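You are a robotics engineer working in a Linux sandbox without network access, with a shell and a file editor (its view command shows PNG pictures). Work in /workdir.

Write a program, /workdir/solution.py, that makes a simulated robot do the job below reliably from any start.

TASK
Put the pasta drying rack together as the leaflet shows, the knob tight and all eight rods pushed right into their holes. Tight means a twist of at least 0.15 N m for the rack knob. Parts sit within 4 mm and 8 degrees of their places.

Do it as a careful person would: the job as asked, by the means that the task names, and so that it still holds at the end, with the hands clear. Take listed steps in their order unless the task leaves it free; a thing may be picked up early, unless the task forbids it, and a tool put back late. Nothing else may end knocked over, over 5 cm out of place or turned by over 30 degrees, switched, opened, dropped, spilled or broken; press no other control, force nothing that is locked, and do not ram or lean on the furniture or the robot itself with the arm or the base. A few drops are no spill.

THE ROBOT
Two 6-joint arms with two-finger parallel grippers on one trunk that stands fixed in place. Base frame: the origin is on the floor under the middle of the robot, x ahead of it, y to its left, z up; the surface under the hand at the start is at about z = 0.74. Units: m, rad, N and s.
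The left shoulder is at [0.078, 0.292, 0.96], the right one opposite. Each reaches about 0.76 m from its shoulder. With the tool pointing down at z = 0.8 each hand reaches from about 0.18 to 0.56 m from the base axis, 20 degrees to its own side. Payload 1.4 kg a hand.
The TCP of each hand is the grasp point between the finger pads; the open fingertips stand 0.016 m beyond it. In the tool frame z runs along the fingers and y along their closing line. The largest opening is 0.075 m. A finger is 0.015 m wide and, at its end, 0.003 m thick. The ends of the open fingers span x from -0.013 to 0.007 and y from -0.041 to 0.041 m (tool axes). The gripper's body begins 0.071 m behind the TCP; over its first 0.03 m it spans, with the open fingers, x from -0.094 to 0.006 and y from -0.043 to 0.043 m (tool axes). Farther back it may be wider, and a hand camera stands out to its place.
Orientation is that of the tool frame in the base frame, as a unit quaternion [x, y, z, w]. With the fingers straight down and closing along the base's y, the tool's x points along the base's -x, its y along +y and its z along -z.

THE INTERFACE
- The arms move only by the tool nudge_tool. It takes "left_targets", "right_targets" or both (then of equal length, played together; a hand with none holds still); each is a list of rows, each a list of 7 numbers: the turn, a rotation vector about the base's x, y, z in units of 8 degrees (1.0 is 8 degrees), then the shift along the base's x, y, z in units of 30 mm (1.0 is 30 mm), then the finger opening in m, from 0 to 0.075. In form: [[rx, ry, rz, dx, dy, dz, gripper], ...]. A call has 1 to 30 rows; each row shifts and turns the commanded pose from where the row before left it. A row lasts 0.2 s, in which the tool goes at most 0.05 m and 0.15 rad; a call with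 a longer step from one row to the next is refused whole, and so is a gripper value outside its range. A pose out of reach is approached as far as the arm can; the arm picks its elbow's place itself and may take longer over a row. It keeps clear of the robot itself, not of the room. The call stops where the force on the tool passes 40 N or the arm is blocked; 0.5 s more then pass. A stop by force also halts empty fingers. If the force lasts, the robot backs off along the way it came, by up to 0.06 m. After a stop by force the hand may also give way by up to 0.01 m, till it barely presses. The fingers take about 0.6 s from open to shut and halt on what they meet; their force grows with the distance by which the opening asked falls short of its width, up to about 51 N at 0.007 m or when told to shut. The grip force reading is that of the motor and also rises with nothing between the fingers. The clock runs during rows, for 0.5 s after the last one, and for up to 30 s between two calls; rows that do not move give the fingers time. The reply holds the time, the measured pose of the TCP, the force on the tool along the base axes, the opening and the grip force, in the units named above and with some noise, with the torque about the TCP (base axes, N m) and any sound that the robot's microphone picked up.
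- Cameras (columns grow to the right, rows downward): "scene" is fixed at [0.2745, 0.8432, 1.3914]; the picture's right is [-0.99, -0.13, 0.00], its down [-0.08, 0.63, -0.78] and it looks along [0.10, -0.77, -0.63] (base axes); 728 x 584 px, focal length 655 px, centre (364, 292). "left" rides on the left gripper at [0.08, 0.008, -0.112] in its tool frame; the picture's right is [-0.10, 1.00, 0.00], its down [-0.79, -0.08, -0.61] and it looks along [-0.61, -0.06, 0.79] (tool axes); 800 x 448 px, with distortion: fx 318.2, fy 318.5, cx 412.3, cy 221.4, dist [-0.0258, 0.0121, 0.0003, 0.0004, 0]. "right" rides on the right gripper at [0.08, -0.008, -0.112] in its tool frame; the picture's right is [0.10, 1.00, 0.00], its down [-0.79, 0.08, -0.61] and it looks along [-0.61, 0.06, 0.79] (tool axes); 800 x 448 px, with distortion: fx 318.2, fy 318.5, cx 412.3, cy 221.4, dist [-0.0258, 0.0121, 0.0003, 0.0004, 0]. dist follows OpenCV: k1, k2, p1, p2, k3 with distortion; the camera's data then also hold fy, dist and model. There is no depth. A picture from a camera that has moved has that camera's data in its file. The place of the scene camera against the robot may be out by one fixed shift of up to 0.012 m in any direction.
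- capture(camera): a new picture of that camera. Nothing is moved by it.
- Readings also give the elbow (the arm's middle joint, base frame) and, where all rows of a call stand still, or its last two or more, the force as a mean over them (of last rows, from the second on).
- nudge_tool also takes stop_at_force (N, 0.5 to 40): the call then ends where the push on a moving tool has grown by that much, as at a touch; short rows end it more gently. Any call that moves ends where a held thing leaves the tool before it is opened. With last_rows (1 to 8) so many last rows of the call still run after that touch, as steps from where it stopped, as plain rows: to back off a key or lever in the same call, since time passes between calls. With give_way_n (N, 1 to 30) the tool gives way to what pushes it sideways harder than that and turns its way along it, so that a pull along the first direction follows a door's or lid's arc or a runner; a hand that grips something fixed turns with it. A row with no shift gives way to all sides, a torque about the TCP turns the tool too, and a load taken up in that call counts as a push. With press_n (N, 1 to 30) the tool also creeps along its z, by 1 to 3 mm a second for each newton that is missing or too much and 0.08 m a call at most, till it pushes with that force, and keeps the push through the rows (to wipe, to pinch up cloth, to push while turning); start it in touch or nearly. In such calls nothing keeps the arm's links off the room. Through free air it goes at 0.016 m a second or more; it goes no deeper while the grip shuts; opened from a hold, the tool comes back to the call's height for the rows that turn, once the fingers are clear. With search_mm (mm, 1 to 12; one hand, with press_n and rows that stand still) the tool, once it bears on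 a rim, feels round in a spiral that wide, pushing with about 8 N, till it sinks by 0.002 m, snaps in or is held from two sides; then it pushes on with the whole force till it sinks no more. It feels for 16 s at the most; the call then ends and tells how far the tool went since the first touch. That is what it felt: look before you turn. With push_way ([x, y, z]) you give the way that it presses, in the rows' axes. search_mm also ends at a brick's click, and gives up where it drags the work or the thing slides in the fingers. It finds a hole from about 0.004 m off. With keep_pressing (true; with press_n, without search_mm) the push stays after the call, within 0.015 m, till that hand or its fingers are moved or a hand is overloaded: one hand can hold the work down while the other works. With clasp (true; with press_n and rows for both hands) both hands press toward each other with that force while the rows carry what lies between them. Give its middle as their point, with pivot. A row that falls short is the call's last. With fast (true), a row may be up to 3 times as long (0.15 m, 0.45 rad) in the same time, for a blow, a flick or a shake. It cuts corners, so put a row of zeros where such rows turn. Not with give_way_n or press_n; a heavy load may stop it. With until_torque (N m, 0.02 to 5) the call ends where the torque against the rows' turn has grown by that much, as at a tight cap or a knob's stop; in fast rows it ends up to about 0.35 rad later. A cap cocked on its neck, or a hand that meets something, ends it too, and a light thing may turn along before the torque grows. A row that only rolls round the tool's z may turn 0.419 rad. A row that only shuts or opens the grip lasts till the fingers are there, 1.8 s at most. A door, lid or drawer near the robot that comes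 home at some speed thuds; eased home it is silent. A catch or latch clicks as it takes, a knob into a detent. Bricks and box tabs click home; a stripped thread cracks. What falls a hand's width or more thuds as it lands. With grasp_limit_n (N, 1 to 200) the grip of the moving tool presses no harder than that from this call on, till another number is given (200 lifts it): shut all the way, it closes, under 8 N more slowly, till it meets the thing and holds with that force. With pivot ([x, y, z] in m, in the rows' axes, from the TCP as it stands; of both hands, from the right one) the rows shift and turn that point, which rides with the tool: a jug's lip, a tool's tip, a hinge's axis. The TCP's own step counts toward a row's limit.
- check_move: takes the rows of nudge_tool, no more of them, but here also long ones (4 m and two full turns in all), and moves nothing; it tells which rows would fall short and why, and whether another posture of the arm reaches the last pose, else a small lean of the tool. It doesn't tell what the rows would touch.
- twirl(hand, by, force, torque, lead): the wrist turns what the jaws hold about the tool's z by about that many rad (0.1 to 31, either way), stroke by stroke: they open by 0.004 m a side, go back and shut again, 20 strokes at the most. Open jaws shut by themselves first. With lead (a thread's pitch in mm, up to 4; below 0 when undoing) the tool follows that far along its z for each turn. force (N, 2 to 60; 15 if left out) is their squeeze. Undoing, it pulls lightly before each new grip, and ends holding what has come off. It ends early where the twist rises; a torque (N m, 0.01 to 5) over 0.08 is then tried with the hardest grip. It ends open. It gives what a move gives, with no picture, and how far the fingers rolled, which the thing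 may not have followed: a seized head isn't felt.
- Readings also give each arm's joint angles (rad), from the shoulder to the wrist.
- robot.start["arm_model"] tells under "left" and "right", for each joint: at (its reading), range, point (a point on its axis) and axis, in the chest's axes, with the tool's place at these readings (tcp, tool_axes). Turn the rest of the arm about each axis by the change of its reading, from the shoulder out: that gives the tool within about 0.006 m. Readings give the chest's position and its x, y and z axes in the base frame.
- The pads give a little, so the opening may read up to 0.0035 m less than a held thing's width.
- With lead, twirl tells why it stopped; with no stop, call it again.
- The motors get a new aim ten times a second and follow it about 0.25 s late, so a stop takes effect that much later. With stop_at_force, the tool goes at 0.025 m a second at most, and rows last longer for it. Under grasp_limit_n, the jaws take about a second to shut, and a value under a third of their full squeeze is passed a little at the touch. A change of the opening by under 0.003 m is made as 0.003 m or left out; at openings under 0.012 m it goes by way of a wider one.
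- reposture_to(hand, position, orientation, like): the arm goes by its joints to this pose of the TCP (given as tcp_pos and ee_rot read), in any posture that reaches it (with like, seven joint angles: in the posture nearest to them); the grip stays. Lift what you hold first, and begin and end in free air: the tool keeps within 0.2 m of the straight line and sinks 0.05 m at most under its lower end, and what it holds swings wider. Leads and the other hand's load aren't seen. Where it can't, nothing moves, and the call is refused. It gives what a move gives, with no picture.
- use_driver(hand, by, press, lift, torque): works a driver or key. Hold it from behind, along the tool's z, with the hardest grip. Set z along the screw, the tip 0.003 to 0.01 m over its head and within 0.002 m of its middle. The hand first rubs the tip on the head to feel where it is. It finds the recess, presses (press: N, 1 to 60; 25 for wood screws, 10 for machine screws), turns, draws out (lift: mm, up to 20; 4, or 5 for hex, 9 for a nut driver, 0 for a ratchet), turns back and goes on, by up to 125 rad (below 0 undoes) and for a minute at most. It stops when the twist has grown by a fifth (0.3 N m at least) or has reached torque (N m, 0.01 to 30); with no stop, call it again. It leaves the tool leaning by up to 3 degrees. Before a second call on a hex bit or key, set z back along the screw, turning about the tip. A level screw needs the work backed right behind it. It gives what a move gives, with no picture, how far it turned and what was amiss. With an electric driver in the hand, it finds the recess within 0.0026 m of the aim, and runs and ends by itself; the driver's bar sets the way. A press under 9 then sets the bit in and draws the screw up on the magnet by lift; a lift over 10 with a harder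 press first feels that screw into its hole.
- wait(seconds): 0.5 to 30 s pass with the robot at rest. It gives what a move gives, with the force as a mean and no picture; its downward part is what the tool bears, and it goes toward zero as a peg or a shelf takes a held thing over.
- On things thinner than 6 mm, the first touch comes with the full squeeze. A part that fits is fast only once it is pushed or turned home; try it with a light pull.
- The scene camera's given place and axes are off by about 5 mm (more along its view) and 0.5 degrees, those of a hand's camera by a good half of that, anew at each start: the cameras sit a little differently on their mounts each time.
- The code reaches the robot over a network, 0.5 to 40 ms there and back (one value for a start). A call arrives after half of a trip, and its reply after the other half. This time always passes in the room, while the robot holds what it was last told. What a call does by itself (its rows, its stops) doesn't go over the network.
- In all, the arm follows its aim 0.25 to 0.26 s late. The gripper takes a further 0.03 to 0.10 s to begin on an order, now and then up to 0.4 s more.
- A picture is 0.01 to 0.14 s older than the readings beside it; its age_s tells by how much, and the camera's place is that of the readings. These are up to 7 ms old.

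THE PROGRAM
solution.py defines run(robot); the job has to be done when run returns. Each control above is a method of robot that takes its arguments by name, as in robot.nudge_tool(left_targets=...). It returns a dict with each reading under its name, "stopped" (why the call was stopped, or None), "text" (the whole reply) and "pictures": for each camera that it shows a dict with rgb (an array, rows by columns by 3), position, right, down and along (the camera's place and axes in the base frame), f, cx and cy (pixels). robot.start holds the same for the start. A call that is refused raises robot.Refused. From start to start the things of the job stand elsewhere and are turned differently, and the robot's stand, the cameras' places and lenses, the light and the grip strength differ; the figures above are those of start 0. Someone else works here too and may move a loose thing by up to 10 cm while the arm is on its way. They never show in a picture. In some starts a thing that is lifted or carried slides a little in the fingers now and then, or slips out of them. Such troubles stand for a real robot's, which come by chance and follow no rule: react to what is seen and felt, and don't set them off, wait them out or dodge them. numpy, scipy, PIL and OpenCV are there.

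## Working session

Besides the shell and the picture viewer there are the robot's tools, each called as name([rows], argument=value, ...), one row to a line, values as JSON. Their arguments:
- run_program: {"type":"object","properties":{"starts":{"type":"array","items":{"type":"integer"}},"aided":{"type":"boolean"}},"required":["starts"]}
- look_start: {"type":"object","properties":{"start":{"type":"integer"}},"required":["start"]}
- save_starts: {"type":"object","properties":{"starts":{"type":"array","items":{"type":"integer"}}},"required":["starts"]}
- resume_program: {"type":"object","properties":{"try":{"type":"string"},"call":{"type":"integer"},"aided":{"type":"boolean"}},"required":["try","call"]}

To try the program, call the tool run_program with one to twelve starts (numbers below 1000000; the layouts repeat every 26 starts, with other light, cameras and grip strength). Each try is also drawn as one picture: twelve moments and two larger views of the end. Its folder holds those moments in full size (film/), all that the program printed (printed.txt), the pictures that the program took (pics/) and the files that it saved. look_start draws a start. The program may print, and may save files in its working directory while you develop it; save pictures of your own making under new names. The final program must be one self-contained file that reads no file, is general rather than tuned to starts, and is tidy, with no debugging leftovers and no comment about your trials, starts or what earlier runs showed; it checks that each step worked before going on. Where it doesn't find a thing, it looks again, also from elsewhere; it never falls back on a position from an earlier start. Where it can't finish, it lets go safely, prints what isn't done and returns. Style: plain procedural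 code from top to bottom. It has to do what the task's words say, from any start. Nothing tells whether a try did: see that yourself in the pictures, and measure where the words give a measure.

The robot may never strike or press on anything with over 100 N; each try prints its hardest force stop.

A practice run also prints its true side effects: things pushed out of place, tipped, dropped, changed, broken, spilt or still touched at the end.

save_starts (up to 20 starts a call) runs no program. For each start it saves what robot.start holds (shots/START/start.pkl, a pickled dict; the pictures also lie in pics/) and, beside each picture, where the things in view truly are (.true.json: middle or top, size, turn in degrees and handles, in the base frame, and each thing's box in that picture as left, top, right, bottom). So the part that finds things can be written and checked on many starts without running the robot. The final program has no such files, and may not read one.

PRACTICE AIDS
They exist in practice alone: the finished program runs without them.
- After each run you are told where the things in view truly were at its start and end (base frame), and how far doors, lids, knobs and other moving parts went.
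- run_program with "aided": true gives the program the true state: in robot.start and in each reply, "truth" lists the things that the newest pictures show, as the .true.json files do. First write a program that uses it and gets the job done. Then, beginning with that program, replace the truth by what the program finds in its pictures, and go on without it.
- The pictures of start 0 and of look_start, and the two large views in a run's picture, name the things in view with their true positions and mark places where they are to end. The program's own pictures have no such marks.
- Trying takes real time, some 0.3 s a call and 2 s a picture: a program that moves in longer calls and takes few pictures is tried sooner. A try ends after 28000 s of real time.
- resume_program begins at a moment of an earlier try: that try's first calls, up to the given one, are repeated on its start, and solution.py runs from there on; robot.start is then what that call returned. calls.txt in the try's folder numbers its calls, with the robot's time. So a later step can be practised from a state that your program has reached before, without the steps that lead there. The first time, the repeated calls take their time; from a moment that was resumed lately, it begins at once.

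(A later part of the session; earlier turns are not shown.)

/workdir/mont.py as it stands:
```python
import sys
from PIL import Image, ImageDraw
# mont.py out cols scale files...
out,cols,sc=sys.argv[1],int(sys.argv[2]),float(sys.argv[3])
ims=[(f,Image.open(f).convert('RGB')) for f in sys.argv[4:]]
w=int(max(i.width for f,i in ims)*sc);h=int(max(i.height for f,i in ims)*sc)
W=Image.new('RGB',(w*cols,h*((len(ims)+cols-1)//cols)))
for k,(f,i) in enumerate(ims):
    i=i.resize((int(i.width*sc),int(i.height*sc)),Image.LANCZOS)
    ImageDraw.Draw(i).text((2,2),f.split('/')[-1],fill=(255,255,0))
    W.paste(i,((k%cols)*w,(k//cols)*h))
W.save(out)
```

```bash
cd /workdir && cat src/shapes.py; cat src/motion.py
```

```text
# ---------------------------------------------------------------- shapes of the parts

TABLE = 0.74
HUB_HALF, ROD_HALF = 0.0293, 0.07
POST_SHOULDER, POST_COLLAR, POST_NECK, POST_HEAD, POST_END = -0.1077, 0.0419, 0.0985, 0.1227, 0.135


def solid(corners):
    """The half-spaces of a convex body, repeated to a fixed count."""
    planes = ConvexHull(np.array(corners, float)).equations
    return np.resize(planes[np.unique(planes.round(5) + 0.0, axis=0, return_index=True)[1]], (10, 4))


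def ring(half, z, angle=0.0, count=4):
    a = angle + (np.arange(count) + 0.5) * 2 * np.pi / count
    r = half / np.cos(np.pi / count)
    return np.column_stack([r * np.cos(a), r * np.sin(a), np.full(count, z)])


def new_shape(colour, boxes):
    return {"colour": colour, "boxes": np.array(boxes, float), "edges": [], "solids": [], "lathe": []}


def add_edge(shape, a, b, normal_1, normal_2):
    a, b = np.array(a, float), np.array(b, float)
    count = max(1, int(np.linalg.norm(b - a) / 0.0035))
    for i in range(count):
        shape["edges"].append(np.concatenate([a + (b - a) * (i + 1) / (count + 1), unit(b - a), unit(normal_1), unit(normal_2)]))


def add_rim(shape, corners, face, bevel=0.0, hole=False):
    """The edges round a flat face, or round a hole in it."""
    for a, b in zip(corners, np.roll(corners, -1, 0)):
        add_edge(shape, a, b, face, face if hole else unit((a + b) / 2 - corners.mean(0)) + bevel * face)


def add_block(shape, half, bottom, top, angle=0.0, ends=(True, True)):
    low, high = ring(half, bottom, angle), ring(half, top, angle)
    shape["solids"].append(solid(np.vstack([low, high])))
    for i in range(4):
        R = rz(angle + i * np.pi / 2)
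        add_edge(shape, low[i], high[i], R[:, 0], R[:, 1])
    if ends[0]:
        add_rim(shape, low, -UP)
    if ends[1]:
        add_rim(shape, high, UP)


def add_lathe(shape, profile):
    """A turned surface, from (radius, height) pairs that run upwards."""
    for (r0, z0), (r1, z1) in zip(profile, profile[1:]):
        count = max(1, int(np.hypot(r1 - r0, z1 - z0) / 0.003))
        for f in (np.arange(count) + 0.5) / count:
            shape["lathe"].append([r0 + f * (r1 - r0), z0 + f * (z1 - z0), *unit([z1 - z0, r0 - r1])])


def finished(shape):
    shape["edges"] = np.reshape(shape["edges"], (-1, 12))
    shape["lathe"] = np.reshape(shape["lathe"], (-1, 4))
    shape["solids"] = np.array(shape["solids"])
    balls = []
    for box in shape["boxes"]:
        radius = box[3:].min()
        spans = [np.linspace(radius - h, h - radius, int(np.ceil(h / radius * 1.2 - 0.3))) for h in box[3:]]
        balls += [[box[0] + x, box[1] + y, box[2] + z, radius] for x in spans[0] for y in spans[1] for z in spans[2]]
    shape["balls"] = np.array(balls)
    return shape


def hub_shape(colour, bore):
    shape = new_shape(colour, [[0, 0, 0, HUB_HALF, HUB_HALF, 0.012]])
    add_block(shape, HUB_HALF, -0.012, 0.012)
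    for s in (-1, 1):
        add_rim(shape, ring(bore, s * 0.012), s * UP, hole=True)
    for k in range(4):
        R = rz(k * np.pi / 2) @ ry(np.pi / 2)
        add_rim(shape, ring(0.0062, HUB_HALF, count=12) @ R.T, R[:, 2], hole=True)
    return finished(shape)


def spacer_shape():
    shape = new_shape("white", [[0, 0, 0, 0.014, 0.014, 0.017]])
    add_block(shape, 0.014, -0.017, 0.017)
    for s in (-1, 1):
        add_rim(shape, ring(0.0086, s * 0.017), s * UP, hole=True)
    return finished(shape)


def knob_shape():
    shape = new_shape("brown", [[0, 0, 0, 0.016, 0.016, 0.016]])
    add_lathe(shape, [(0.014, z) for z in np.linspace(-0.016, -0.002, 8)])
    add_lathe(shape, [(0.016 * np.cos(a) ** 0.8, 0.0055 + 0.0105 * np.sign(a) * np.abs(np.sin(a)) ** 0.8) for a in np.linspace(-0.3, 1.5, 14)])
    add_rim(shape, ring(0.014, -0.016, count=32), -UP)
    shape["solids"].append(solid(np.vstack([ring(0.0125, -0.016, count=8), ring(0.0125, 0.011, count=8)])))
    return finished(shape)


def bar_shape(notch_up):
    shape = new_shape("wood", [[0, 0, 0, 0.12, 0.02, 0.014]])
    w, h, n, c = 0.02, 0.014, 0.0203, 0.002
    arm = [(0.07, h), (0.12, -0.002), (0.12, -h)]
    half = [(n, 0), (n, h - c), (n + c, h)] + arm if notch_up else arm + [(n + c, -h), (n, c - h), (n, 0)]
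    profile = np.array(half + [(-x, z) for x, z in half[::-1]])
    ahead = np.roll(profile, -1, 0)
    normals = [unit([a[1] - b[1], 0, b[0] - a[0]]) for a, b in zip(profile, ahead)]
    for i, (a, b) in enumerate(zip(profile, ahead)):
        for s in (-1, 1):
            add_edge(shape, (a[0], s * w, a[1]), (b[0], s * w, b[1]), normals[i], (0, s, 0))
        if abs(a[0]) != 0.07:
            add_edge(shape, (a[0], -w, a[1]), (a[0], w, a[1]), normals[i], normals[i - 1])
    far = -h if notch_up else h
    for s in (-1, 1):
        shape["solids"].append(solid([(s * x, y, z) for x, z in half + [(n, far)] for y in (-w, w)]))
    shape["solids"].append(solid([(x, y, z) for x in (-n - c, n + c) for y in (-w, w) for z in (0, far)]))
    add_rim(shape, ring(0.0083, 0 if notch_up else h), UP, hole=True)
    return finished(shape)


def post_shape():
    shape = new_shape("wood", [[0, 0, -0.0328, 0.013, 0.013, 0.0745], [0, 0, 0, 0.008, 0.008, POST_END]])
    add_block(shape, 0.008, 0.002 - POST_END, POST_SHOULDER, ends=(True, False))
    add_rim(shape, ring(0.006, -POST_END), -UP, bevel=1.0)
    add_block(shape, 0.013, POST_SHOULDER, POST_COLLAR)
    add_block(shape, 0.008, POST_COLLAR, POST_NECK, ends=(False, True))
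    add_block(shape, 0.0055, POST_NECK, POST_HEAD, np.pi / 4, ends=(False, True))
    return finished(shape)


def rod_shape():
    """A rod along its own z."""
    shape = new_shape("wood", [[0, 0, 0, 0.005, 0.005, ROD_HALF]])
    r, c = 0.005, 0.0016
    add_lathe(shape, [(r, c - ROD_HALF), (r, ROD_HALF - c)])
    for s in (-1, 1):
        add_rim(shape, ring(r - c, s * ROD_HALF, count=10), s * UP, bevel=1.0)
        corners = ring(r, s * (ROD_HALF - c), count=10)
        for a, b in zip(corners, np.roll(corners, 1, 0)):
            out = unit((a + b) * [1, 1, 0])
            add_edge(shape, a, b, out, out + s * UP)
    shape["solids"].append(solid(np.vstack([ring(0.0043, c - ROD_HALF, count=8), ring(0.0043, ROD_HALF - c, count=8)])))
    return finished(shape)


@lru_cache(maxsize=None)
def gripper_solids(width):
    """What the fingers and the gripper's body can hide, in the tool frame."""
    finger = [(-0.007, 0, 0.016), (0.006, 0, 0.016), (-0.007, 0.003, 0.016), (0.006, 0.003, 0.016),
              (0.007, 0, -0.068), (-0.074, 0, -0.068), (0.007, 0.03, -0.068), (-0.074, 0.03, -0.068)]
    bodies = [solid([(x, s * (width / 2 + y), z) for x, y, z in finger]) for s in (-1, 1)]
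    return np.array(bodies + [solid([(x, y, z) for x in (-0.096, 0.007) for y in (-0.046, 0.046) for z in (-0.062, -0.105)])])


LOWER, UPPER, POST, RED, SPACER, GREEN, KNOB = ("lower foot bar", "upper foot bar", "rack post", "red hub",
                                                "white spacer", "green hub", "rack knob")
RODS = ["drying rod %d" % (i + 1) for i in range(8)]
SHAPES = {LOWER: bar_shape(True), UPPER: bar_shape(False), POST: post_shape(), RED: hub_shape("red", 0.0083),
          SPACER: spacer_shape(), GREEN: hub_shape("green", 0.0059), KNOB: knob_shape(), **dict.fromkeys(RODS, rod_shape())}


# ---------------------------------------------------------------- moving soft, rubbing joints

FRICTION = np.array([4.0, 11.0, 7.5, 5.5, 6.0, 4.7]) * 1e-3
JOINT_STEP = np.array([0.12, 0.14, 0.16, 0.14, 0.15, 0.2])
LEVER = np.array([0.55, 0.6, 0.45, 0.3, 0.2, 0.15])
MASS = {LOWER: 0.14, UPPER: 0.14, POST: 0.08, RED: 0.05, GREEN: 0.05, SPACER: 0.015, KNOB: 0.015}
AIM_LOST = np.diag([0.015] * 3 + [0.05] * 3) ** 2
ARMS_APART = 0.02
OPEN = 0.075


class Setback(Exception):
    """A step did not go as planned."""


def read_joints(reply, hand):
    """The joint readings, sharpened with the more finely given place of the TCP."""
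    q = np.delete(np.array(reply[hand + "_joint angles"], float), 2)
    J = jacobian(hand, q)[:3]
    return q + J.T @ np.linalg.solve(J @ J.T + 0.06 * np.eye(3), reply[hand + "_tcp_pos"] - forward(hand, q)[:3, 3])


def begin(robot):
    start = robot.start
    WORLD.update({"robot": robot, "P": np.zeros((SIZE, SIZE)), "table tint": {}, "rests": [], "leaflet": None, "table": (0, -1, 1), "site": None,
                  "rack": [], "tight": False, "pair": {}, "chosen": {}, "holes": {}, "home": set(), "inspected": False,
                  "failures": 0, "chance": np.random.default_rng(1)})
    THINGS.clear()
    for hand in SIDE:
        q = read_joints(start, hand)
        ARMS[hand] = {"q": q, "aim": forward(hand, q), "errors": ARM_ERRORS.copy(), "way": np.zeros(6), "load": np.zeros(6), "push": np.zeros(6),
                      "friction": FRICTION.copy(), "droop": np.zeros(6),
                      "lag doubt": np.diag(np.concatenate([0.25 * FRICTION, np.full(6, 0.002), np.full(6, 0.004)]) ** 2),
                      "width": start[hand + "_grip_width"], "opening": OPEN,
                      "mount": inv(forward(hand, q)) @ stated_pose(start["pictures"][hand])}
        WORLD["P"][SLOT[hand], SLOT[hand]] = arm_doubt(hand)
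    put("scene", stated_pose(start["pictures"]["scene"]), [0.008] * 3 + [0.008] * 3)


def ask(control, **arguments):
    """Calls one of the robot's controls and takes in the readings of its reply."""
    reply = getattr(WORLD["robot"], control)(**arguments)
    for hand in SIDE:
        note_joints(hand, read_joints(reply, hand))
        ARMS[hand]["width"] = reply[hand + "_grip_width"]
    return reply


def carried(hand):
    return [name for name in THINGS if carrier(name) == hand]


def load_torque(hand, q, push):
    """The torque on the joints from what the hand carries, and from its push on the world: a force and a moment at the TCP."""
    torque = -jacobian(hand, q).T @ push
    for name in carried(hand):
        if THINGS[name]["parent"] == hand:
            torque -= 9.81 * MASS.get(name, 0.007) * jacobian(hand, q, THINGS[name]["T"][:3, 3])[2]
    return torque


def play(aims, **options):
    """Sends each hand's commanded poses, a row each; returns the last reply."""
    count = max(len(poses) for poses in aims.values())
    rows = {}
    for hand, poses in aims.items():
        poses = [ARMS[hand]["aim"]] + poses + poses[-1:] * (count - len(poses))
        rows[hand] = [np.roll(step_between(A, B), 3) / np.repeat([np.radians(8), 0.03], 3) for A, B in zip(poses, poses[1:])]
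    pieces = [int(max(max(np.linalg.norm(r[i][:3]) / 1.07, np.linalg.norm(r[i][3:]) / 1.66) for r in rows.values())) + 1 for i in range(count)]
    rows = {hand: [[*map(float, row / n), ARMS[hand]["opening"]] for row, n in zip(rows[hand], pieces) for _ in range(n)] for hand in rows}
    for first in range(0, sum(pieces), 30):
        reply = ask("nudge_tool", **{hand + "_targets": rows[hand][first:first + 30] for hand in rows}, **options)
        if "out of reach" in reply["text"]:
            reply["stopped"] = reply["stopped"] or "an arm fell short"
        if reply["stopped"]:
            for hand in SIDE:
                lose_aim(hand)
            return reply
    for hand in aims:
        ARMS[hand]["aim"] = aims[hand][-1]
    return reply


def lose_aim(hand):
    """After the robot has set the commanded pose by itself, it is taken to lie where the tool is."""
    ARMS[hand]["aim"] = forward(hand, ARMS[hand]["q"])
    ARMS[hand]["lag doubt"][12:, 12:] += AIM_LOST


def joint_lag(hand):
    """How far each joint is commanded beyond where it is."""
    arm = ARMS[hand]
    return np.linalg.solve(jacobian(hand, true_joints(hand)), step_between(forward(hand, arm["q"]), arm["aim"]))


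def pull_on(hand):
    """How far each joint is pulled towards slipping, from -1 to 1."""
    arm = ARMS[hand]
    return np.clip((joint_lag(hand) - arm["droop"] + load_torque(hand, true_joints(hand), arm["push"]) / STIFFNESS) / arm["friction"], -1, 1)


def leading_aims(hand, Q, push):
    """Commanded poses that lead the wanted joint angles by droop, load and friction, while the push changes to a new one.

    Also gives how each joint is last pulled."""
    arm, last, pull, aims = ARMS[hand], true_joints(hand), pull_on(hand), []
    for q, reading, wrench in zip(Q, readings_for(hand, Q), np.linspace(arm["push"], push, len(Q) + 1)[1:]):
        pull = np.clip(pull + (q - last) / 0.001, -1, 1)
        lead = arm["droop"] + arm["friction"] * pull - load_torque(hand, q, wrench) / STIFFNESS
        aims.append(displaced(forward(hand, reading), jacobian(hand, q) @ lead))
        last = q
    return aims, pull


def learn_lag(hand, pull, steps):
    """Refines the joints' friction and droop, and the commanded pose itself, from where a move through free air has ended."""
    arm = ARMS[hand]
    way, P = np.abs(steps).sum(0), arm["lag doubt"]
    keep = np.repeat([1, np.exp(-way.sum()), 1], 6)
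    fresh = np.concatenate([0.1 * FRICTION * min(way.sum(), 1), np.sqrt(1 - keep[6:12] ** 2) * [2, 3, 4, 4, 2, 2] * 1e-3, np.full(6, 1e-4)])
    P = P * np.outer(keep, keep) + np.diag(fresh ** 2)
    guess = keep * np.concatenate([arm["friction"], arm["droop"], np.zeros(6)])
    used = (np.abs(pull) == 1) & (way > 0.0015)
    J = jacobian(hand, true_joints(hand))
    H, weakest = np.hstack([np.diag(pull), np.eye(6), np.linalg.inv(J)])[used], np.linalg.svd(J)[2][-1, used]
    noise = np.eye(len(H)) * (0.0013 + 0.04 * np.abs(steps[-2:]).max()) ** 2 + 0.007 ** 2 * np.outer(weakest, weakest)
    miss = (joint_lag(hand) + arm["load"] / STIFFNESS)[used] - H @ guess
    if miss @ np.linalg.solve(H @ P @ H.T + noise, miss) > 60:
        P[12:, 12:] += AIM_LOST
    gain = np.linalg.solve(H @ P @ H.T + noise, H @ P).T
    guess = guess + gain @ miss
    arm.update({"friction": np.clip(guess[:6], 0.4 * FRICTION, 2.2 * FRICTION), "droop": guess[6:12],
                "aim": displaced(arm["aim"], -guess[12:]), "lag doubt": P - gain @ H @ P})


def follow(paths, free=True, pushes=None, fingers_first=False, **options):
    """Leads each hand along rows of joint angles, at whose end it pushes as given. A stop that was not asked for is a setback."""
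    starts = {hand: true_joints(hand) for hand in paths}
    pushes = pushes or dict.fromkeys(paths, np.zeros(6))
    led = {hand: leading_aims(hand, Q, pushes[hand]) for hand, Q in paths.items()}
    reply = play({hand: [ARMS[hand]["aim"]] * fingers_first + aims for hand, (aims, _) in led.items()}, **options)
    for hand, Q in paths.items():
        push = np.zeros(6) if reply["stopped"] else pushes[hand]
        ARMS[hand].update(push=push, load=load_torque(hand, ARMS[hand]["q"], push))
        if free and not reply["stopped"]:
            learn_lag(hand, led[hand][1], np.diff([starts[hand], *Q], axis=0))
    if reply["stopped"] and not options:
        raise Setback("a move was stopped: %s" % reply["stopped"])
    return reply


def timed(hand, Q, pace=1.0):
    """Rows along a line of joint angles that start and end gently, and over which the joints' errors change slowly."""
    poses = forward(hand, Q)
    steps = np.array([step_between(A, B) for A, B in zip(poses, poses[1:])])
    effort = np.max([np.linalg.norm(steps[:, :3], axis=1) / 0.04, np.linalg.norm(steps[:, 3:], axis=1) / 0.125,
                     np.abs(np.diff(Q, axis=0) / JOINT_STEP).max(1)], 0) / pace
    effort = np.maximum(effort, np.abs(np.diff(Q - readings_for(hand, Q), axis=0)).max(1) / 0.014) + 1e-6
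    along = np.concatenate([[0], np.cumsum(effort)])
    count = int(np.ceil(along[-1] + 1.4))
    steps = np.minimum(1, np.minimum(0.45 * np.arange(1, count + 1), 0.28 * np.arange(count, 0, -1)))
    return np.column_stack([np.interp(np.cumsum(steps) / steps.sum() * along[-1], along, column) for column in np.transpose(Q)])


def reached(hand, poses):
    """The joint angles for poses of the tool."""
    Q, room = joints_for(hand, np.asarray(poses))
    if room.min() < 0.012:
        raise Setback("a pose lies out of the %s arm's reach" % hand)
    return Q


def rows_through(hand, poses, pace):
    return timed(hand, np.vstack([true_joints(hand), reached(hand, poses)]), pace)


def straight_rows(hand, T, pace):
    A = tool_pose(hand)
    step = step_between(A, T)
    count = int(np.linalg.norm(step / np.repeat([0.012, 0.08], 3))) + 1
    return rows_through(hand, [displaced(A, step * (i + 1) / count) for i in range(count)], pace)


def go_straight(hand, T, pace=0.5, free=True):
    return follow({hand: straight_rows(hand, T, pace)}, free)


def fine_step(hand, T, point, weights):
    """The joint step that best brings the tool to T, seeing that every joint that moves lands a little off, more so if it turns back.

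    The point is in the tool frame; the weights turn its miss, and that of the tool's turn, into shares of what is allowed."""
    miss = weights @ step_between(tool_pose(hand) @ pose(point), T @ pose(point))
    J = weights @ jacobian(hand, true_joints(hand), point)
    best, pull = (miss @ miss, np.zeros(6)), pull_on(hand)
    for used in list(product((False, True), repeat=6))[1:]:
        K, step = J[:, list(used)], np.zeros(6)
        step[list(used)] = np.linalg.solve(K.T @ K + 50 * np.eye(K.shape[1]), K.T @ miss)
        landing = np.multiply(used, 0.0008 + 0.08 * ARMS[hand]["friction"] * np.abs(np.sign(step) - pull))
        cost = np.sum((J @ step - miss) ** 2) + np.sum((J * landing) ** 2)
        if cost < best[0] and np.abs(step[list(used)]).min() > 0.002:
            best = (cost, step)
    return np.linalg.norm(miss), best[1]


def allowing(across, along, angle, way=UP):
    """Weights for a miss across and along a way, and for a miss in the turn."""
    return block_diag((np.eye(3) - np.outer(way, way)) / across + np.outer(way, way) / along, np.eye(3) / angle)


def settle(aims, tries=2):
    """Corrects each hand that is farther from its aim (pose, point, weights) than is allowed."""
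    for _ in range(tries):
        steps = {hand: fine_step(hand, *aim) for hand, aim in aims.items()}
        paths = {hand: timed(hand, true_joints(hand) + [0 * step, step], 0.5) if miss > 12 else [true_joints(hand) + step]
                 for hand, (miss, step) in steps.items() if miss > 1 and step.any()}
        if paths:
            follow(paths)


def grip(hand, opening):
    """Opens or shuts the fingers where they are."""
    ARMS[hand]["opening"] = opening
    play({hand: [ARMS[hand]["aim"]]})


# ---------------------------------------------------------------- keeping clear of things

def fixture_boxes():
    """The leaflet and the rods' rests, each a plate with two ridges."""
    boxes = [] if WORLD["leaflet"] is None else [(WORLD["leaflet"], np.array([0.055, 0.23, 0.16]))]
    for rest in WORLD["rests"]:
        boxes.append((rest @ pose([0, 0, 0.003]), np.array([0.06, 0.09, 0.003])))
        boxes += [(rest @ pose([x, 0, 0.01]), np.array([0.006, 0.088, 0.01])) for x in (-0.046, 0.046)]
    return boxes


def obstacles(skip=()):
    return [box for name in known() if name not in skip for box in part_boxes(name, where(name))] + fixture_boxes()


def balls_of(name, T):
    return np.column_stack([apply(T, SHAPES[name]["balls"][:, :3]), SHAPES[name]["balls"][:, 3]])


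def load_balls(hand):
    return np.vstack([NO_BALLS] + [balls_of(name, inv(tool_pose(hand)) @ where(name)) for name in carried(hand)])


def arm_gaps(hand, centres, radii, other):
    """For each set of an arm's balls, the gap to the other arm at its rows of joint angles."""
    others, sizes = arm_balls(OTHER[hand], np.asarray(other), ARMS[OTHER[hand]]["width"])
    apart = (cdist(centres.reshape(-1, 3), others.reshape(-1, 3)) - np.tile(sizes, len(others))).min(1)
    return (apart.reshape(len(centres), -1) - radii).min(1) - ARMS_APART


def gaps(hand, Q, width, boxes, extra=NO_BALLS, other=()):
    """For each set of joint angles, the least gap (up to 0.05 m) between the arm with extra balls and the table, the trunk,
    the boxes and the other arm at its rows of joint angles. The arm's bulk keeps farther off than the fingers do."""
    Q = np.asarray(Q)
    centres, radii = arm_balls(hand, Q.reshape(-1, 6), width, extra)
    radii = radii + np.where(radii > 0.0185, 0.005, 0)
    front = FINGER_BALLS + len(PALM) + len(extra) + 3
    gap = (np.minimum(box_distance(centres, boxes), centres[..., 2] - TABLE) - radii).min(1)
    gap = np.minimum(gap, (box_distance(centres[:, :front], TRUNK_BOXES) - radii[:front]).min(1))
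    if len(other):
        gap = np.minimum(gap, arm_gaps(hand, centres, radii, other))
    return np.minimum(gap, 0.05).reshape(Q.shape[:-1])


def joint_line(vias):
    pieces = [np.linspace(a, b, int(np.abs(b - a) @ LEVER / 0.03) + 2)[1:] for a, b in zip(vias, vias[1:])]
    return np.vstack([vias[0]] + pieces)


def route(hand, goal, margin=0.03):
    """A line of joint angles from where the arm is to the goal that keeps clear of everything."""
    start, chance = true_joints(hand), WORLD["chance"]
    around = max(ARMS[hand]["width"], ARMS[hand]["opening"]), obstacles(carried(hand)), load_balls(hand), [true_joints(OTHER[hand])]
    ends = gaps(hand, [start, goal], *around)
    low, high = np.minimum(LOW + [0.2, 0.2, 1.2, 0.2, 0.2, 0.2], np.minimum(start, goal)), np.maximum(HIGH - 0.2, np.maximum(start, goal))

    def shortfall(vias):
        Q = joint_line([start] + vias + [goal])
        tools = forward(hand, Q)[:, :3, 3]
        need = np.minimum(*[end - 0.002 + 0.25 * np.linalg.norm(tools - tools[i], axis=1) for i, end in ((0, ends[0]), (-1, ends[1]))])
        lack = np.minimum(need, margin) - gaps(hand, Q, *around)
        return 60 * max(lack.max(), 0) + 0.1 * np.abs(np.diff(Q, axis=0)).max(1).sum(), lack.max(), vias

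    def raised(q, up, back):
        T = forward(hand, q)
        T = shifted(T, up * UP - back * unit((T[:3, 3] - arm_base(hand)) * [1, 1, 0]))
        return np.clip(solve_arm(hand, T)[0], low, high)

    best = shortfall([])
    for attempt in range(260):
        if best[1] <= 0 and (not best[2] or attempt >= 10) or best[1] < 0.3 * margin and attempt >= 100:
            break
        if attempt < 10 or attempt % 3 == 0 or not best[2]:
            up, back = chance.uniform(0, 0.04 + 0.03 * min(attempt, 8), 2), chance.uniform(-0.02, 0.03 * min(attempt, 8), 2)
            f = chance.uniform(0, 0.4)
            vias = [raised(start + f * (goal - start), up[0], back[0]), raised(goal + f * (start - goal), up[1], back[1])]
        else:
            vias = [np.clip(q + chance.normal(0, chance.choice([0.06, 0.15, 0.4]), 6) * chance.integers(0, 2, 6), low, high) for q in best[2]]
        best = min(best, shortfall(vias), key=lambda b: b[0])
    if best[1] > 0.7 * margin:
        raise Setback("the %s arm finds no clear way" % hand)
    return joint_line([start] + best[2] + [goal])


def travel(hand, T):
    follow({hand: timed(hand, route(hand, reached(hand, T)))})


def back_off(hands, distance=0.05):
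    """Draws the hands back along their fingers, as far as they can reach."""
    paths = {}
    for hand in hands:
        poses = np.array([backed(tool_pose(hand), d) for d in np.arange(distance, 0, -0.01)[::-1]])
        poses = poses[np.minimum.accumulate(joints_for(hand, poses)[1]) > 0.012]
        paths[hand] = rows_through(hand, poses, 0.5) if len(poses) else [true_joints(hand)]
    follow(paths)


def stand_back(hand):
    T = pose([0.3, 0.42 * SIDE[hand], 1.0], tool_axes(0.2 * SIDE[hand], 0.25))
    if np.linalg.norm(tool_pose(hand)[:3, 3] - T[:3, 3]) > 0.03:
        travel(hand, T)
```

```bash
cd /workdir && ls runs/045_start6/ov | sed -n 30,50p; python3 mont.py tmp/a.png 1 1.0 runs/045_start6/ov/117_right.jpg runs/045_start6/ov/118_left.jpg
```

```text
072_scene.jpg
075_left.jpg
080_left.jpg
081_scene.jpg
083_left.jpg
085_right.jpg
086_left.jpg
088_right.jpg
089_left.jpg
091_right.jpg
092_left.jpg
094_right.jpg
095_left.jpg
098_right.jpg
099_left.jpg
103_right.jpg
104_left.jpg
107_right.jpg
108_left.jpg
112_right.jpg
113_left.jpg
```

View /workdir/tmp/a.png

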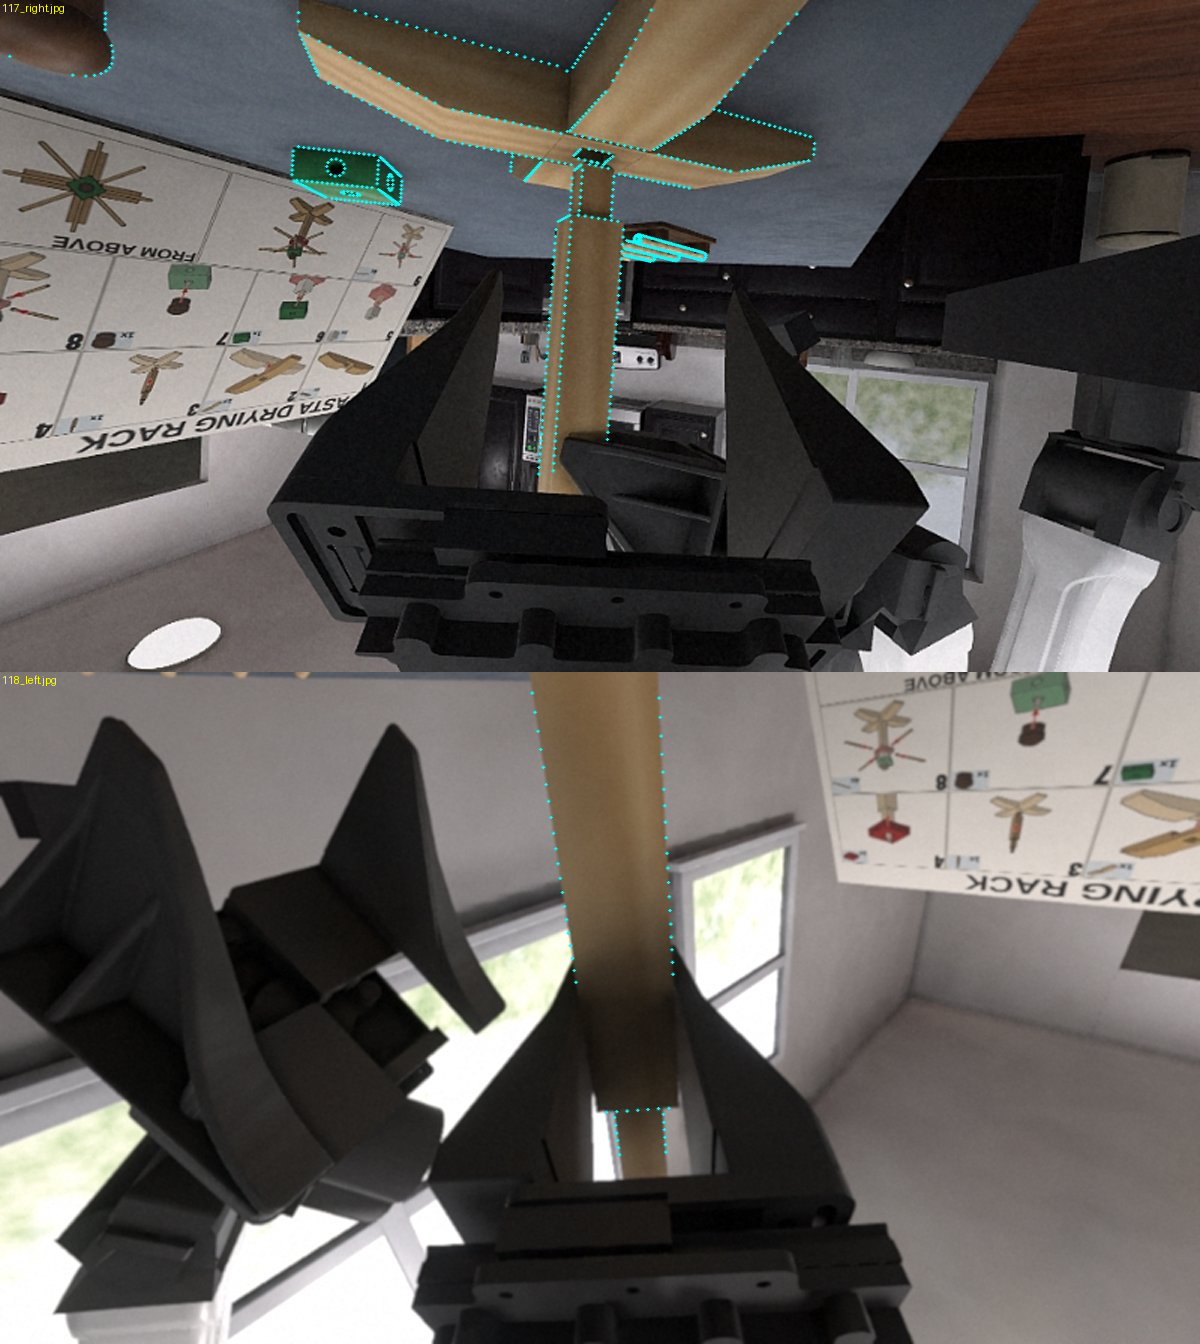

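```bash
cd /workdir && cat src/belief.py
```

```text
# ---------------------------------------------------------------- what is known: one Kalman filter for arms, cameras and parts

STIFFNESS = np.array([80.0, 80.0, 80.0, 10.0, 10.0, 10.0])
OFFSET, FLEX, PLAY, BACKLASH, SLACK, TRIM, STAND, MOUNT = (slice(0, 6), slice(6, 12), slice(12, 18), slice(18, 24),
                                                           slice(24, 30), slice(30, 33), slice(33, 39), slice(39, 45))
SLACK_SIZE = np.array([0.8, 0.5, 0.5, 1.1, 1.1, 1.1]) * 1e-3
ARM_ERRORS = 1e-3 * np.concatenate([np.zeros(6), [0, 0.8, 0.5, 7, 7, 0], [0, 0, 0, 1, 2, 0], [-2.5, -0.4, -0.1, -0.1, -0.6, -0.5], np.zeros(21)])
ARM_DOUBT = 1e-3 * np.concatenate([[15, 15, 15, 55, 50, 50], [0.5, 0.7, 1, 5, 6, 3], [0, 0, 0, 1.5, 1.5, 1], [1.2, 0.4, 0.3, 0.5, 0.5, 0.5],
                                   1e3 * SLACK_SIZE, [5, 5, 5], [2.5, 2.5, 2.5, 12, 12, 5], [2.5, 2.5, 4.5, 6, 6, 6]])
LINK_CENTRES = np.array([[0, 1, 0, 0, 0, 0], [0, 0.5, 0.5, 0, 0, 0], [0, 0, 0.5, 0.5, 0, 0], [0, 0, 0, 0.3, 0.7, 0], [0, 0, 0, 0, 1, 0], [0, 0, 0, 0, 1, 0]])
LINK_WEIGHTS = np.triu(np.tile(9.81 * np.array([0, 1.24, 0.85, 0.46, 0.35, 0.55]), (6, 1)))
NAMES = ["scene"] + list(SHAPES)
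SLOT = {hand: slice(45 * i, 45 * i + 45) for i, hand in enumerate(SIDE)}
SLOT.update({name: slice(90 + 6 * i, 96 + 6 * i) for i, name in enumerate(NAMES)})
SIZE = 90 + 6 * len(NAMES)

ARMS = {}
THINGS = {}
WORLD = {}


def moved(T, twist):
    return T @ pose(twist[:3], turn(twist[3:]))


def skew(v):
    return np.array([[0, -v[2], v[1]], [v[2], 0, -v[0]], [-v[1], v[0], 0]])


def adjoint(T):
    A = np.zeros((6, 6))
    A[:3, :3] = A[3:, 3:] = T[:3, :3]
    A[:3, 3:] = skew(T[:3, 3]) @ T[:3, :3]
    return A


def arm_doubt(hand):
    """The covariance of an arm's error figures; its trim about cancels what the others do to the fingertips over the table."""
    T = pose([0.38, 0.2 * SIDE[hand], 0.85], tool_axes(-0.3 * SIDE[hand], 0))
    A = np.eye(45)
    A[TRIM, OFFSET] = -jacobian(hand, solve_arm(hand, T)[0])[:3]
    A[TRIM, STAND][:, 3:] = skew(T[:3, 3] - arm_base(hand))
    return A @ np.diag(ARM_DOUBT ** 2) @ A.T


def error_terms(hand, q):
    """The matrix that turns an arm's error figures into the difference between true and read joint angles.

    The trim is a fixed shift of the TCP that the joints make up, which takes much of them where the elbow is nearly straight."""
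    points, axes, T = chain(hand, q)
    centres = LINK_CENTRES @ points + np.array([0, 0, 0, 0, 0.03, 0.09])[:, None] * T[..., None, :3, 2]
    torque = cross(LINK_WEIGHTS @ centres - LINK_WEIGHTS.sum(1)[:, None] * points, axes)[..., 2] + ARMS[hand]["load"]
    J = np.concatenate([cross(axes, T[..., None, :3, 3] - points), axes], -1)
    one = np.ones_like(torque)
    terms = [np.eye(6) * d[..., None] for d in (one, torque - [0, 9, 4.2, 0, 0, 0], np.tanh(torque / 0.06), one * ARMS[hand]["way"], one)]
    return np.concatenate(terms + [np.linalg.solve(J @ J.swapaxes(-1, -2) + 1e-4 * np.eye(6), J[..., :3])], -1)


def true_joints(hand, q=None):
    q = ARMS[hand]["q"] if q is None else q
    return q + error_terms(hand, q) @ ARMS[hand]["errors"][:33]


def readings_for(hand, true):
    """The joint readings that go with true joint angles."""
    q = true = np.asarray(true)
    for _ in range(25):
        miss = true - true_joints(hand, q)
        q = np.maximum(q + miss, [-9, -9, STRAIGHT + 0.25, -9, -9, -9])
        if np.abs(miss).max() < 2e-4:
            break
    return q


def stand_pose(hand):
    return moved(pose(arm_base(hand)), ARMS[hand]["errors"][STAND]) @ pose(-arm_base(hand))


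def tool_state(hand):
    """The true pose of the tool, and its twist in the base frame for each figure of the filter."""
    q, stand = ARMS[hand]["q"], stand_pose(hand)
    terms = error_terms(hand, q)
    points, axes, T = chain(hand, q + terms @ ARMS[hand]["errors"][:33])
    J = np.zeros((6, SIZE))
    J[:, SLOT[hand]][:, :33] = adjoint(stand) @ np.vstack([cross(points, axes).T, axes.T]) @ terms
    J[:, SLOT[hand]][:, STAND] = adjoint(pose(arm_base(hand)))
    return stand @ T, J


def tool_pose(hand):
    return stand_pose(hand) @ forward(hand, true_joints(hand))


def joints_for(hand, T):
    """The true joint angles for poses of the tool, and the room left to the limits of these and of their readings."""
    true, room = solve_arm(hand, inv(stand_pose(hand)) @ T)
    inward = np.maximum(0.0, rz(-SIDE[hand] * true[..., 0])[..., 0] @ -ARMS[hand]["errors"][TRIM]) / 0.129
    read_bend = np.maximum(0.3, 1.24 * np.sqrt(inward))
    spare = true[..., 2] - STRAIGHT - read_bend - inward / read_bend
    room = np.array(np.minimum(np.where(room < 0, room, limit_room(true)), 0.04 + np.minimum(spare, 0.25 * spare)))
    close = (room > 0) & (limit_room(true) < 0.35)
    room[close] = np.minimum(room[close], limit_room(2 * true[close] - true_joints(hand, true[close])))
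    return true, room


def state(name):
    """The pose of a hand or a thing, and its twist in the base frame for each figure of the filter."""
    if name in SIDE:
        return tool_state(name)
    thing = THINGS[name]
    T, J = state(thing["parent"]) if thing["parent"] else (np.eye(4), np.zeros((6, SIZE)))
    T = T @ thing["T"]
    J[:, SLOT[name]] += adjoint(T)
    return T, J


def where(name):
    if name in SIDE:
        return tool_pose(name)
    parent = THINGS[name]["parent"]
    return where(parent) @ THINGS[name]["T"] if parent else THINGS[name]["T"].copy()


def mount_pose(hand):
    return moved(ARMS[hand]["mount"], ARMS[hand]["errors"][MOUNT])


def camera_state(pic):
    if pic["camera"] == "scene":
        return state("scene")
    hand = pic["camera"]
    T, J = tool_state(hand)
    T = T @ mount_pose(hand)
    J[:, SLOT[hand]][:, MOUNT] += adjoint(T)
    return T, J


def known():
    return [name for name in SHAPES if name in THINGS]


def missing():
    return [name for name in SHAPES if name not in THINGS]


def carrier(name):
    """The hand that carries a thing, or None."""
    while name and name not in SIDE:
        name = THINGS[name]["parent"]
    return name


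def loosen(name, doubt, frame=None):
    """Adds doubt about a thing's pose: three shifts and three turns in a frame, or about its middle along the base's axes."""
    T = where(name)
    A = adjoint(inv(T) @ (pose(T[:3, 3]) if frame is None else frame))
    WORLD["P"][SLOT[name], SLOT[name]] += A @ np.diag(np.square(doubt)) @ A.T


def put(name, T, doubt, parent=None):
    """Starts afresh on a thing, at the pose T in its parent's frame."""
    THINGS[name] = {"T": T.copy(), "parent": parent}
    WORLD["P"][SLOT[name], :] = WORLD["P"][:, SLOT[name]] = 0
    loosen(name, doubt)


def hand_over(name, parent):
    """From now on the thing moves with another parent; what is known about it is kept."""
    T, J = state(name)
    base, K = state(parent) if parent else (np.eye(4), 0)
    A, P = adjoint(inv(T)) @ (J - K), WORLD["P"]
    rows = A @ P
    P[SLOT[name], :], P[:, SLOT[name]] = rows, rows.T
    P[SLOT[name], SLOT[name]] = rows @ A.T
    THINGS[name] = {"T": inv(base) @ T, "parent": parent}


def relabel(name, T):
    """Gives a part the pose T, in which it looks the same as before."""
    S = inv(where(name)) @ T
    A, P = adjoint(inv(S)), WORLD["P"]
    THINGS[name]["T"] = THINGS[name]["T"] @ S
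    P[SLOT[name], :] = A @ P[SLOT[name], :]
    P[:, SLOT[name]] = P[:, SLOT[name]] @ A.T


def forget(name):
    """A part is no longer where it was, and neither is anything that sat on it."""
    for child in [child for child in known() if THINGS[child]["parent"] == name]:
        forget(child)
    del THINGS[name]
    WORLD["rack"] = [part for part in WORLD["rack"] if part != name]
    WORLD["holes"] = {hole: rod for hole, rod in WORLD["holes"].items() if rod != name}
    WORLD["home"] = WORLD["home"] & set(WORLD["holes"])
    WORLD["tight"] = WORLD["tight"] and name != KNOB


def snapshot():
    return {hand: ARMS[hand]["errors"] for hand in SIDE}, {name: thing["T"] for name, thing in THINGS.items()}


def restore(saved, change=np.zeros(SIZE)):
    for hand, errors in saved[0].items():
        ARMS[hand]["errors"] = errors + change[SLOT[hand]]
    for name, T in saved[1].items():
        THINGS[name]["T"] = moved(T, change[SLOT[name]])


def note_joints(hand, q):
    """Takes in new joint readings; the part of the arm's error that follows no rule fades as the joints move."""
    arm, P = ARMS[hand], WORLD["P"]
    step = q - arm["q"]
    arm["way"] = np.clip(arm["way"] + step / 0.003, -1, 1)
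    arm["q"] = q
    keep = np.exp(-np.abs(step).sum() / 1.2)
    index = np.arange(SIZE)[SLOT[hand]][SLACK]
    arm["errors"] = arm["errors"].copy()
    arm["errors"][SLACK] *= keep
    P[index, :] *= keep
    P[:, index] *= keep
    P[index, index] += (1 - keep ** 2) * SLACK_SIZE ** 2


def develop(pic, camera):
    """Adds the smoothed picture and its colour maps; colours are judged against the table's, as this camera sees it."""
    pic = dict(pic, camera=camera)
    tint = tints(pic["rgb"])
    C = camera_state(pic)[0]
    grid = np.array([(x, y, TABLE) for x in np.arange(0.38, 0.64, 0.01) for y in np.arange(-0.5, 0.5, 0.01)])
    P = apply(inv(C), grid)
    uv = project(pic, P)
    seen = in_frame(pic, P, uv)
    solids, balls = screens(pic, C, [])
    seen[seen] = ~(behind_solids(P[seen], solids, 0.004) | behind_balls(P[seen], balls))
    if seen.sum() > 150:
        values = lookup(tint, uv[seen][None])[0]
        values = values[values[:, 0] < np.percentile(values[:, 0], 30) + 0.05]
        WORLD["table tint"].setdefault(camera, []).append(np.median(values, 0))
    known = WORLD["table tint"].get(camera, [np.array([-0.2, 0.0, 4.5])])
    pic["smooth"] = cv2.GaussianBlur(pic["rgb"].astype(np.float32), (0, 0), 0.6)
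    pic["maps"] = colour_maps(tint - np.median(known, 0))
    return pic


def screens(pic, C, names):
    """The convex bodies and balls, in the camera's frame, that can hide things: the robot and the named parts."""
    solids, balls = [TRUNK_SOLID[None] @ C], []
    for hand in SIDE:
        solids.append(gripper_solids(round(ARMS[hand]["width"], 3)) @ inv(tool_pose(hand)) @ C)
        if hand != pic["camera"]:
            centres, radii = arm_balls(hand, [true_joints(hand)], 0.0)
            balls.append(np.column_stack([apply(inv(C), centres[0]), radii + 0.012 * (pic["camera"] == "scene")])[FINGER_BALLS:])
    solids += [SHAPES[name]["solids"] @ inv(where(name)) @ C for name in names]
    return np.vstack(solids), np.vstack(balls)


def view_of(pic, names):
    """The visible edge samples of the named things, as they are believed to lie."""
    C = camera_state(pic)[0]
    solids, balls = screens(pic, C, [])
    poses = {name: inv(C) @ where(name) for name in THINGS if name in SHAPES}
    bodies = {name: SHAPES[name]["solids"] @ inv(T) for name, T in poses.items()}
    found = {}
    for name in names:
        sight = unit(poses[name][:3, 3])
        near = [bodies[n] for n, T in poses.items() if n != name and np.linalg.norm(np.cross(T[:3, 3], sight)) < 0.28]
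        S = edge_samples(pic, SHAPES[name], poses[name], np.vstack([solids] + near), balls)
        if S["weight"].sum() > 5:
            found[name] = S
    return found


def relative_state(pic, names):
    """The things' poses in the camera's frame, and their own twists for each figure of the filter."""
    C, K = camera_state(pic)
    states = [state(name) for name in names]
    return [inv(C) @ T for T, _ in states], np.vstack([adjoint(inv(T)) @ (J - K) for T, J in states])


def picture_doubt(pic, name, T):
    """What one picture cannot tell of a thing's pose T in the camera's frame, however many edges it shows."""
    sight = T[:3, 3] @ T[:3, :3] * (0.03 if carrier(name) == pic["camera"] else 0.012 if name == KNOB else 0.004)
    return block_diag(np.eye(3) * (7e-4 * max(T[2, 3], 0.15)) ** 2 + np.outer(sight, sight), np.eye(3) * 0.002 ** 2)


def fit_picture(pic, names):
    """Bends the belief until the named things' edges lie on the picture's.

    Returns how well each thing agrees (0 to 1) and the covariance that would follow."""
    saved, P = snapshot(), WORLD["P"]
    change, shrink = np.zeros(SIZE), 1.0
    names = list(view_of(pic, names))
    if not names:
        return {}, P
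    count = len(names)
    poses, A = relative_state(pic, names)
    floor = block_diag(*[picture_doubt(pic, name, T) for name, T in zip(names, poses)])
    first = A @ P @ A.T
    own = np.zeros(6 * count)
    for _ in range(9):
        views = view_of(pic, names)
        poses, A = relative_state(pic, names)
        prior = A @ P @ A.T + floor
        start = A @ change + own
        twist = own.copy()
        widest = 0.0
        for i, name in enumerate(names):
            if name in views:
                S, k = views[name], slice(6 * i, 6 * i + 6)
                J = edge_rows(pic, S, poses[i])[1]
                S["spread"] = np.clip(shrink * np.minimum(1.5 * np.sqrt(np.abs(((J @ first[k, k]) * J).sum(1))) + 1, 24), 0.8, None)
                widest = max(widest, S["spread"].max())
                find_edges(pic, SHAPES[name]["colour"], S, int(2 * S["spread"].max() + 2))
        for _ in range(3):
            H, pull = np.zeros((6 * count, 6 * count)), np.zeros(6 * count)
            for i, name in enumerate(names):
                if name in views:
                    S, k = views[name], slice(6 * i, 6 * i + 6)
                    now, S["J"] = edge_rows(pic, S, moved(poses[i], twist[k]))
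                    gap, S["trust"] = match_edges(S, now, S["spread"])
                    w = S["trust"] * S["weight"] / S["spread"] ** 2 * np.where(S["rim"], 1, np.minimum(1, 2 / S["spread"]))
                    H[k, k], pull[k] = S["J"].T @ (S["J"] * w[:, None]), S["J"].T @ (w * gap)
            gain = np.linalg.inv(np.eye(6 * count) + H @ prior)
            force = gain @ (pull + H @ (start + twist - own))
            twist = prior @ force - start + own
        change, own = P @ A.T @ force, floor @ force
        restore(saved, change)
        if widest < 0.81:
            break
        shrink *= 0.6
    AP = A @ P
    after = P - AP.T @ gain @ H @ AP
    return {name: agreement(S) for name, S in views.items()}, (after + after.T) / 2


def agreement(S):
    """The share of a thing's edges that were found, with an eye on the direction in which the fewest were."""
    found = np.minimum(1, S["trust"] / np.where(S["rim"], 0.45, 0.3))
    weight = S["weight"] * np.where(S["rim"], 1, 0.5)
    n = S["normal"]
    spare = 1.5 * np.eye(2)
    least = eigh(n.T @ (n * (weight * found)[:, None]) + 0.7 * spare, n.T @ (n * weight[:, None]) + spare, eigvals_only=True)[0]
    return float(np.sqrt(max(least, 0) * (weight @ found) / weight.sum()))


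def measure(pic, names, need=0.62):
    """Updates the belief from the things that the picture agrees with, and returns each one's agreement.

    One that does not agree at first is tried again by itself, once the others have set the camera right."""
    saved, scores = snapshot(), {}
    while names:
        now, P = fit_picture(pic, names)
        scores.update(now)
        names = [name for name in now if now[name] >= need]
        if len(names) == len(now):
            WORLD["P"] = P
            break
        restore(saved)
    for name in [name for name in scores if names and name not in names]:
        saved = snapshot()
        now, P = fit_picture(pic, [name])
        scores[name] = now.get(name, 0.0)
        if scores[name] >= need:
            WORLD["P"] = P
        else:
            restore(saved)
    return scores


def take_in(A, miss, doubt):
    """Updates the belief from a plain measurement: A times the filter's figures lies off by miss."""
    P = WORLD["P"]
    gain = np.linalg.solve(A @ P @ A.T + np.diag(np.square(doubt)), A @ P).T
    restore(snapshot(), gain @ miss)
    P = P - gain @ A @ P
    WORLD["P"] = (P + P.T) / 2


def aim_camera(pic, names):
    """Turns a hand camera's believed pose until the named parts lie on patches of their colours."""
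    C, J = camera_state(pic)
    A = adjoint(inv(C)) @ J
    spread, centre = A @ WORLD["P"] @ A.T, np.zeros(6)
    solids, balls = screens(pic, C, [])
    points = {}
    for name in names:
        P = apply(inv(C) @ where(name), SHAPES[name]["balls"][:, :3])
        P = P[in_frame(pic, P, project(pic, P), -30) & ~behind_solids(P, solids, 0.004) & ~behind_balls(P, balls)]
        if len(P):
            points[name] = P
    if len(points) < 2:
        return
    inverse, chance = np.linalg.inv(spread), np.random.default_rng(0)
    for blur, count in ((5, 4000), (3, 1500), (2, 1000), (1.5, 1000)):
        twists = chance.multivariate_normal(centre, spread, count)
        turns = Rotation.from_rotvec(twists[:, 3:]).as_matrix()
        soft = {colour: cv2.GaussianBlur(pic["maps"][colour], (0, 0), blur) for colour in {SHAPES[n]["colour"] for n in points}}
        merit = -0.03 * ((twists @ inverse) * twists).sum(1)
        for name, P in points.items():
            P = (P - twists[:, None, :3]) @ turns
            uv = project(pic, P)
            merit += np.where(in_frame(pic, P, uv, 0), lookup(soft[SHAPES[name]["colour"]], uv), 0.3).mean(1)
        best = twists[np.argsort(-merit)[:30]]
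        centre, spread = best[:8].mean(0), np.cov(best.T) + 0.05 * spread
    take_in(A[3:], centre[3:] + np.cross(unit(np.vstack(list(points.values())).mean(0)), centre[:3]) / 0.5, [0.012, 0.012, 0.03])


def doubt_between(name, other, point):
    """The covariance, in the base's axes, of where a point and the turn of one thing lie against another."""
    J = state(name)[1] - (state(other)[1] if other else 0)
    A = adjoint(pose(-np.asarray(point))) @ J
    return A @ WORLD["P"] @ A.T


# ---------------------------------------------------------------- the robot's body

TRUNK_BOXES = [(pose([0.05, 0, 0.83]), np.array([0.125, 0.44, 0.032])), (pose([-0.03, 0, 1.3]), np.array([0.04, 0.04, 0.5])),
               (pose([0.06, 0.3, 0.92]), np.array([0.05, 0.055, 0.08])), (pose([0.06, -0.3, 0.92]), np.array([0.05, 0.055, 0.08]))]
TRUNK_SOLID = solid([(x, y, z) for x in (-0.075, 0.18) for y in (-0.445, 0.445) for z in (0.79, 0.862)])
FINGER = np.array([(-0.002, 0.002, 0.013, 0.003), (0.003, 0.002, 0.012, 0.003), (0.002, 0.003, 0.003, 0.004), (-0.01, 0.003, 0.002, 0.004),
                   (0.001, 0.005, -0.012, 0.006), (-0.018, 0.005, -0.012, 0.006), (-0.002, 0.009, -0.032, 0.01), (-0.028, 0.009, -0.032, 0.01),
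                   (-0.007, 0.015, -0.057, 0.015), (-0.033, 0.015, -0.057, 0.015), (-0.058, 0.015, -0.06, 0.015)])
FINGER_BALLS, NO_BALLS = 2 * len(FINGER), np.zeros((0, 4))
PALM = np.array([(x, y, -0.085, 0.019) for x in (-0.011, -0.044, -0.077) for y in (-0.027, 0, 0.027)]
                + [(-0.044, 0, -0.125, 0.036), (-0.044, 0, -0.166, 0.038), (0.0, 0, -0.125, 0.011), (0.02, 0, -0.122, 0.011),
                   (0.04, 0, -0.12, 0.011), (0.06, 0, -0.118, 0.011), (0.082, 0, -0.115, 0.023)])


def hand_balls(width):
    return np.vstack([FINGER * [1, s, 1, 1] + [0, s * width / 2, 0, 0] for s in (-1, 1)] + [PALM])


def arm_balls(hand, Q, width, extra=NO_BALLS):
    """Balls that cover the arm, and extra ones in the tool frame, for each row of joint angles: centres and radii."""
    local = np.vstack([hand_balls(width), extra])
    points, axes, T = chain(hand, Q)
    bulge, (shoulder, elbow, wrist, knuckle) = SIDE[hand] * axes[:, 4], points[:, 1:5].swapaxes(0, 1)
    links = [knuckle + 0.055 * bulge, (wrist + knuckle) / 2 + 0.04 * bulge, wrist]
    links += [elbow + (wrist - elbow) * f for f in (0.8, 0.6, 0.4, 0.2, 0)] + [shoulder + (elbow - shoulder) * f for f in (0.8, 0.6, 0.4)]
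    centres = np.concatenate([local[:, :3] @ T[:, :3, :3].swapaxes(1, 2) + T[:, None, :3, 3], np.stack(links, 1)], 1)
    radii = np.concatenate([local[:, 3], [0.038, 0.036, 0.042, 0.04, 0.042, 0.045, 0.055, 0.055, 0.048, 0.04, 0.038]])
    return apply(stand_pose(hand), centres), radii
```

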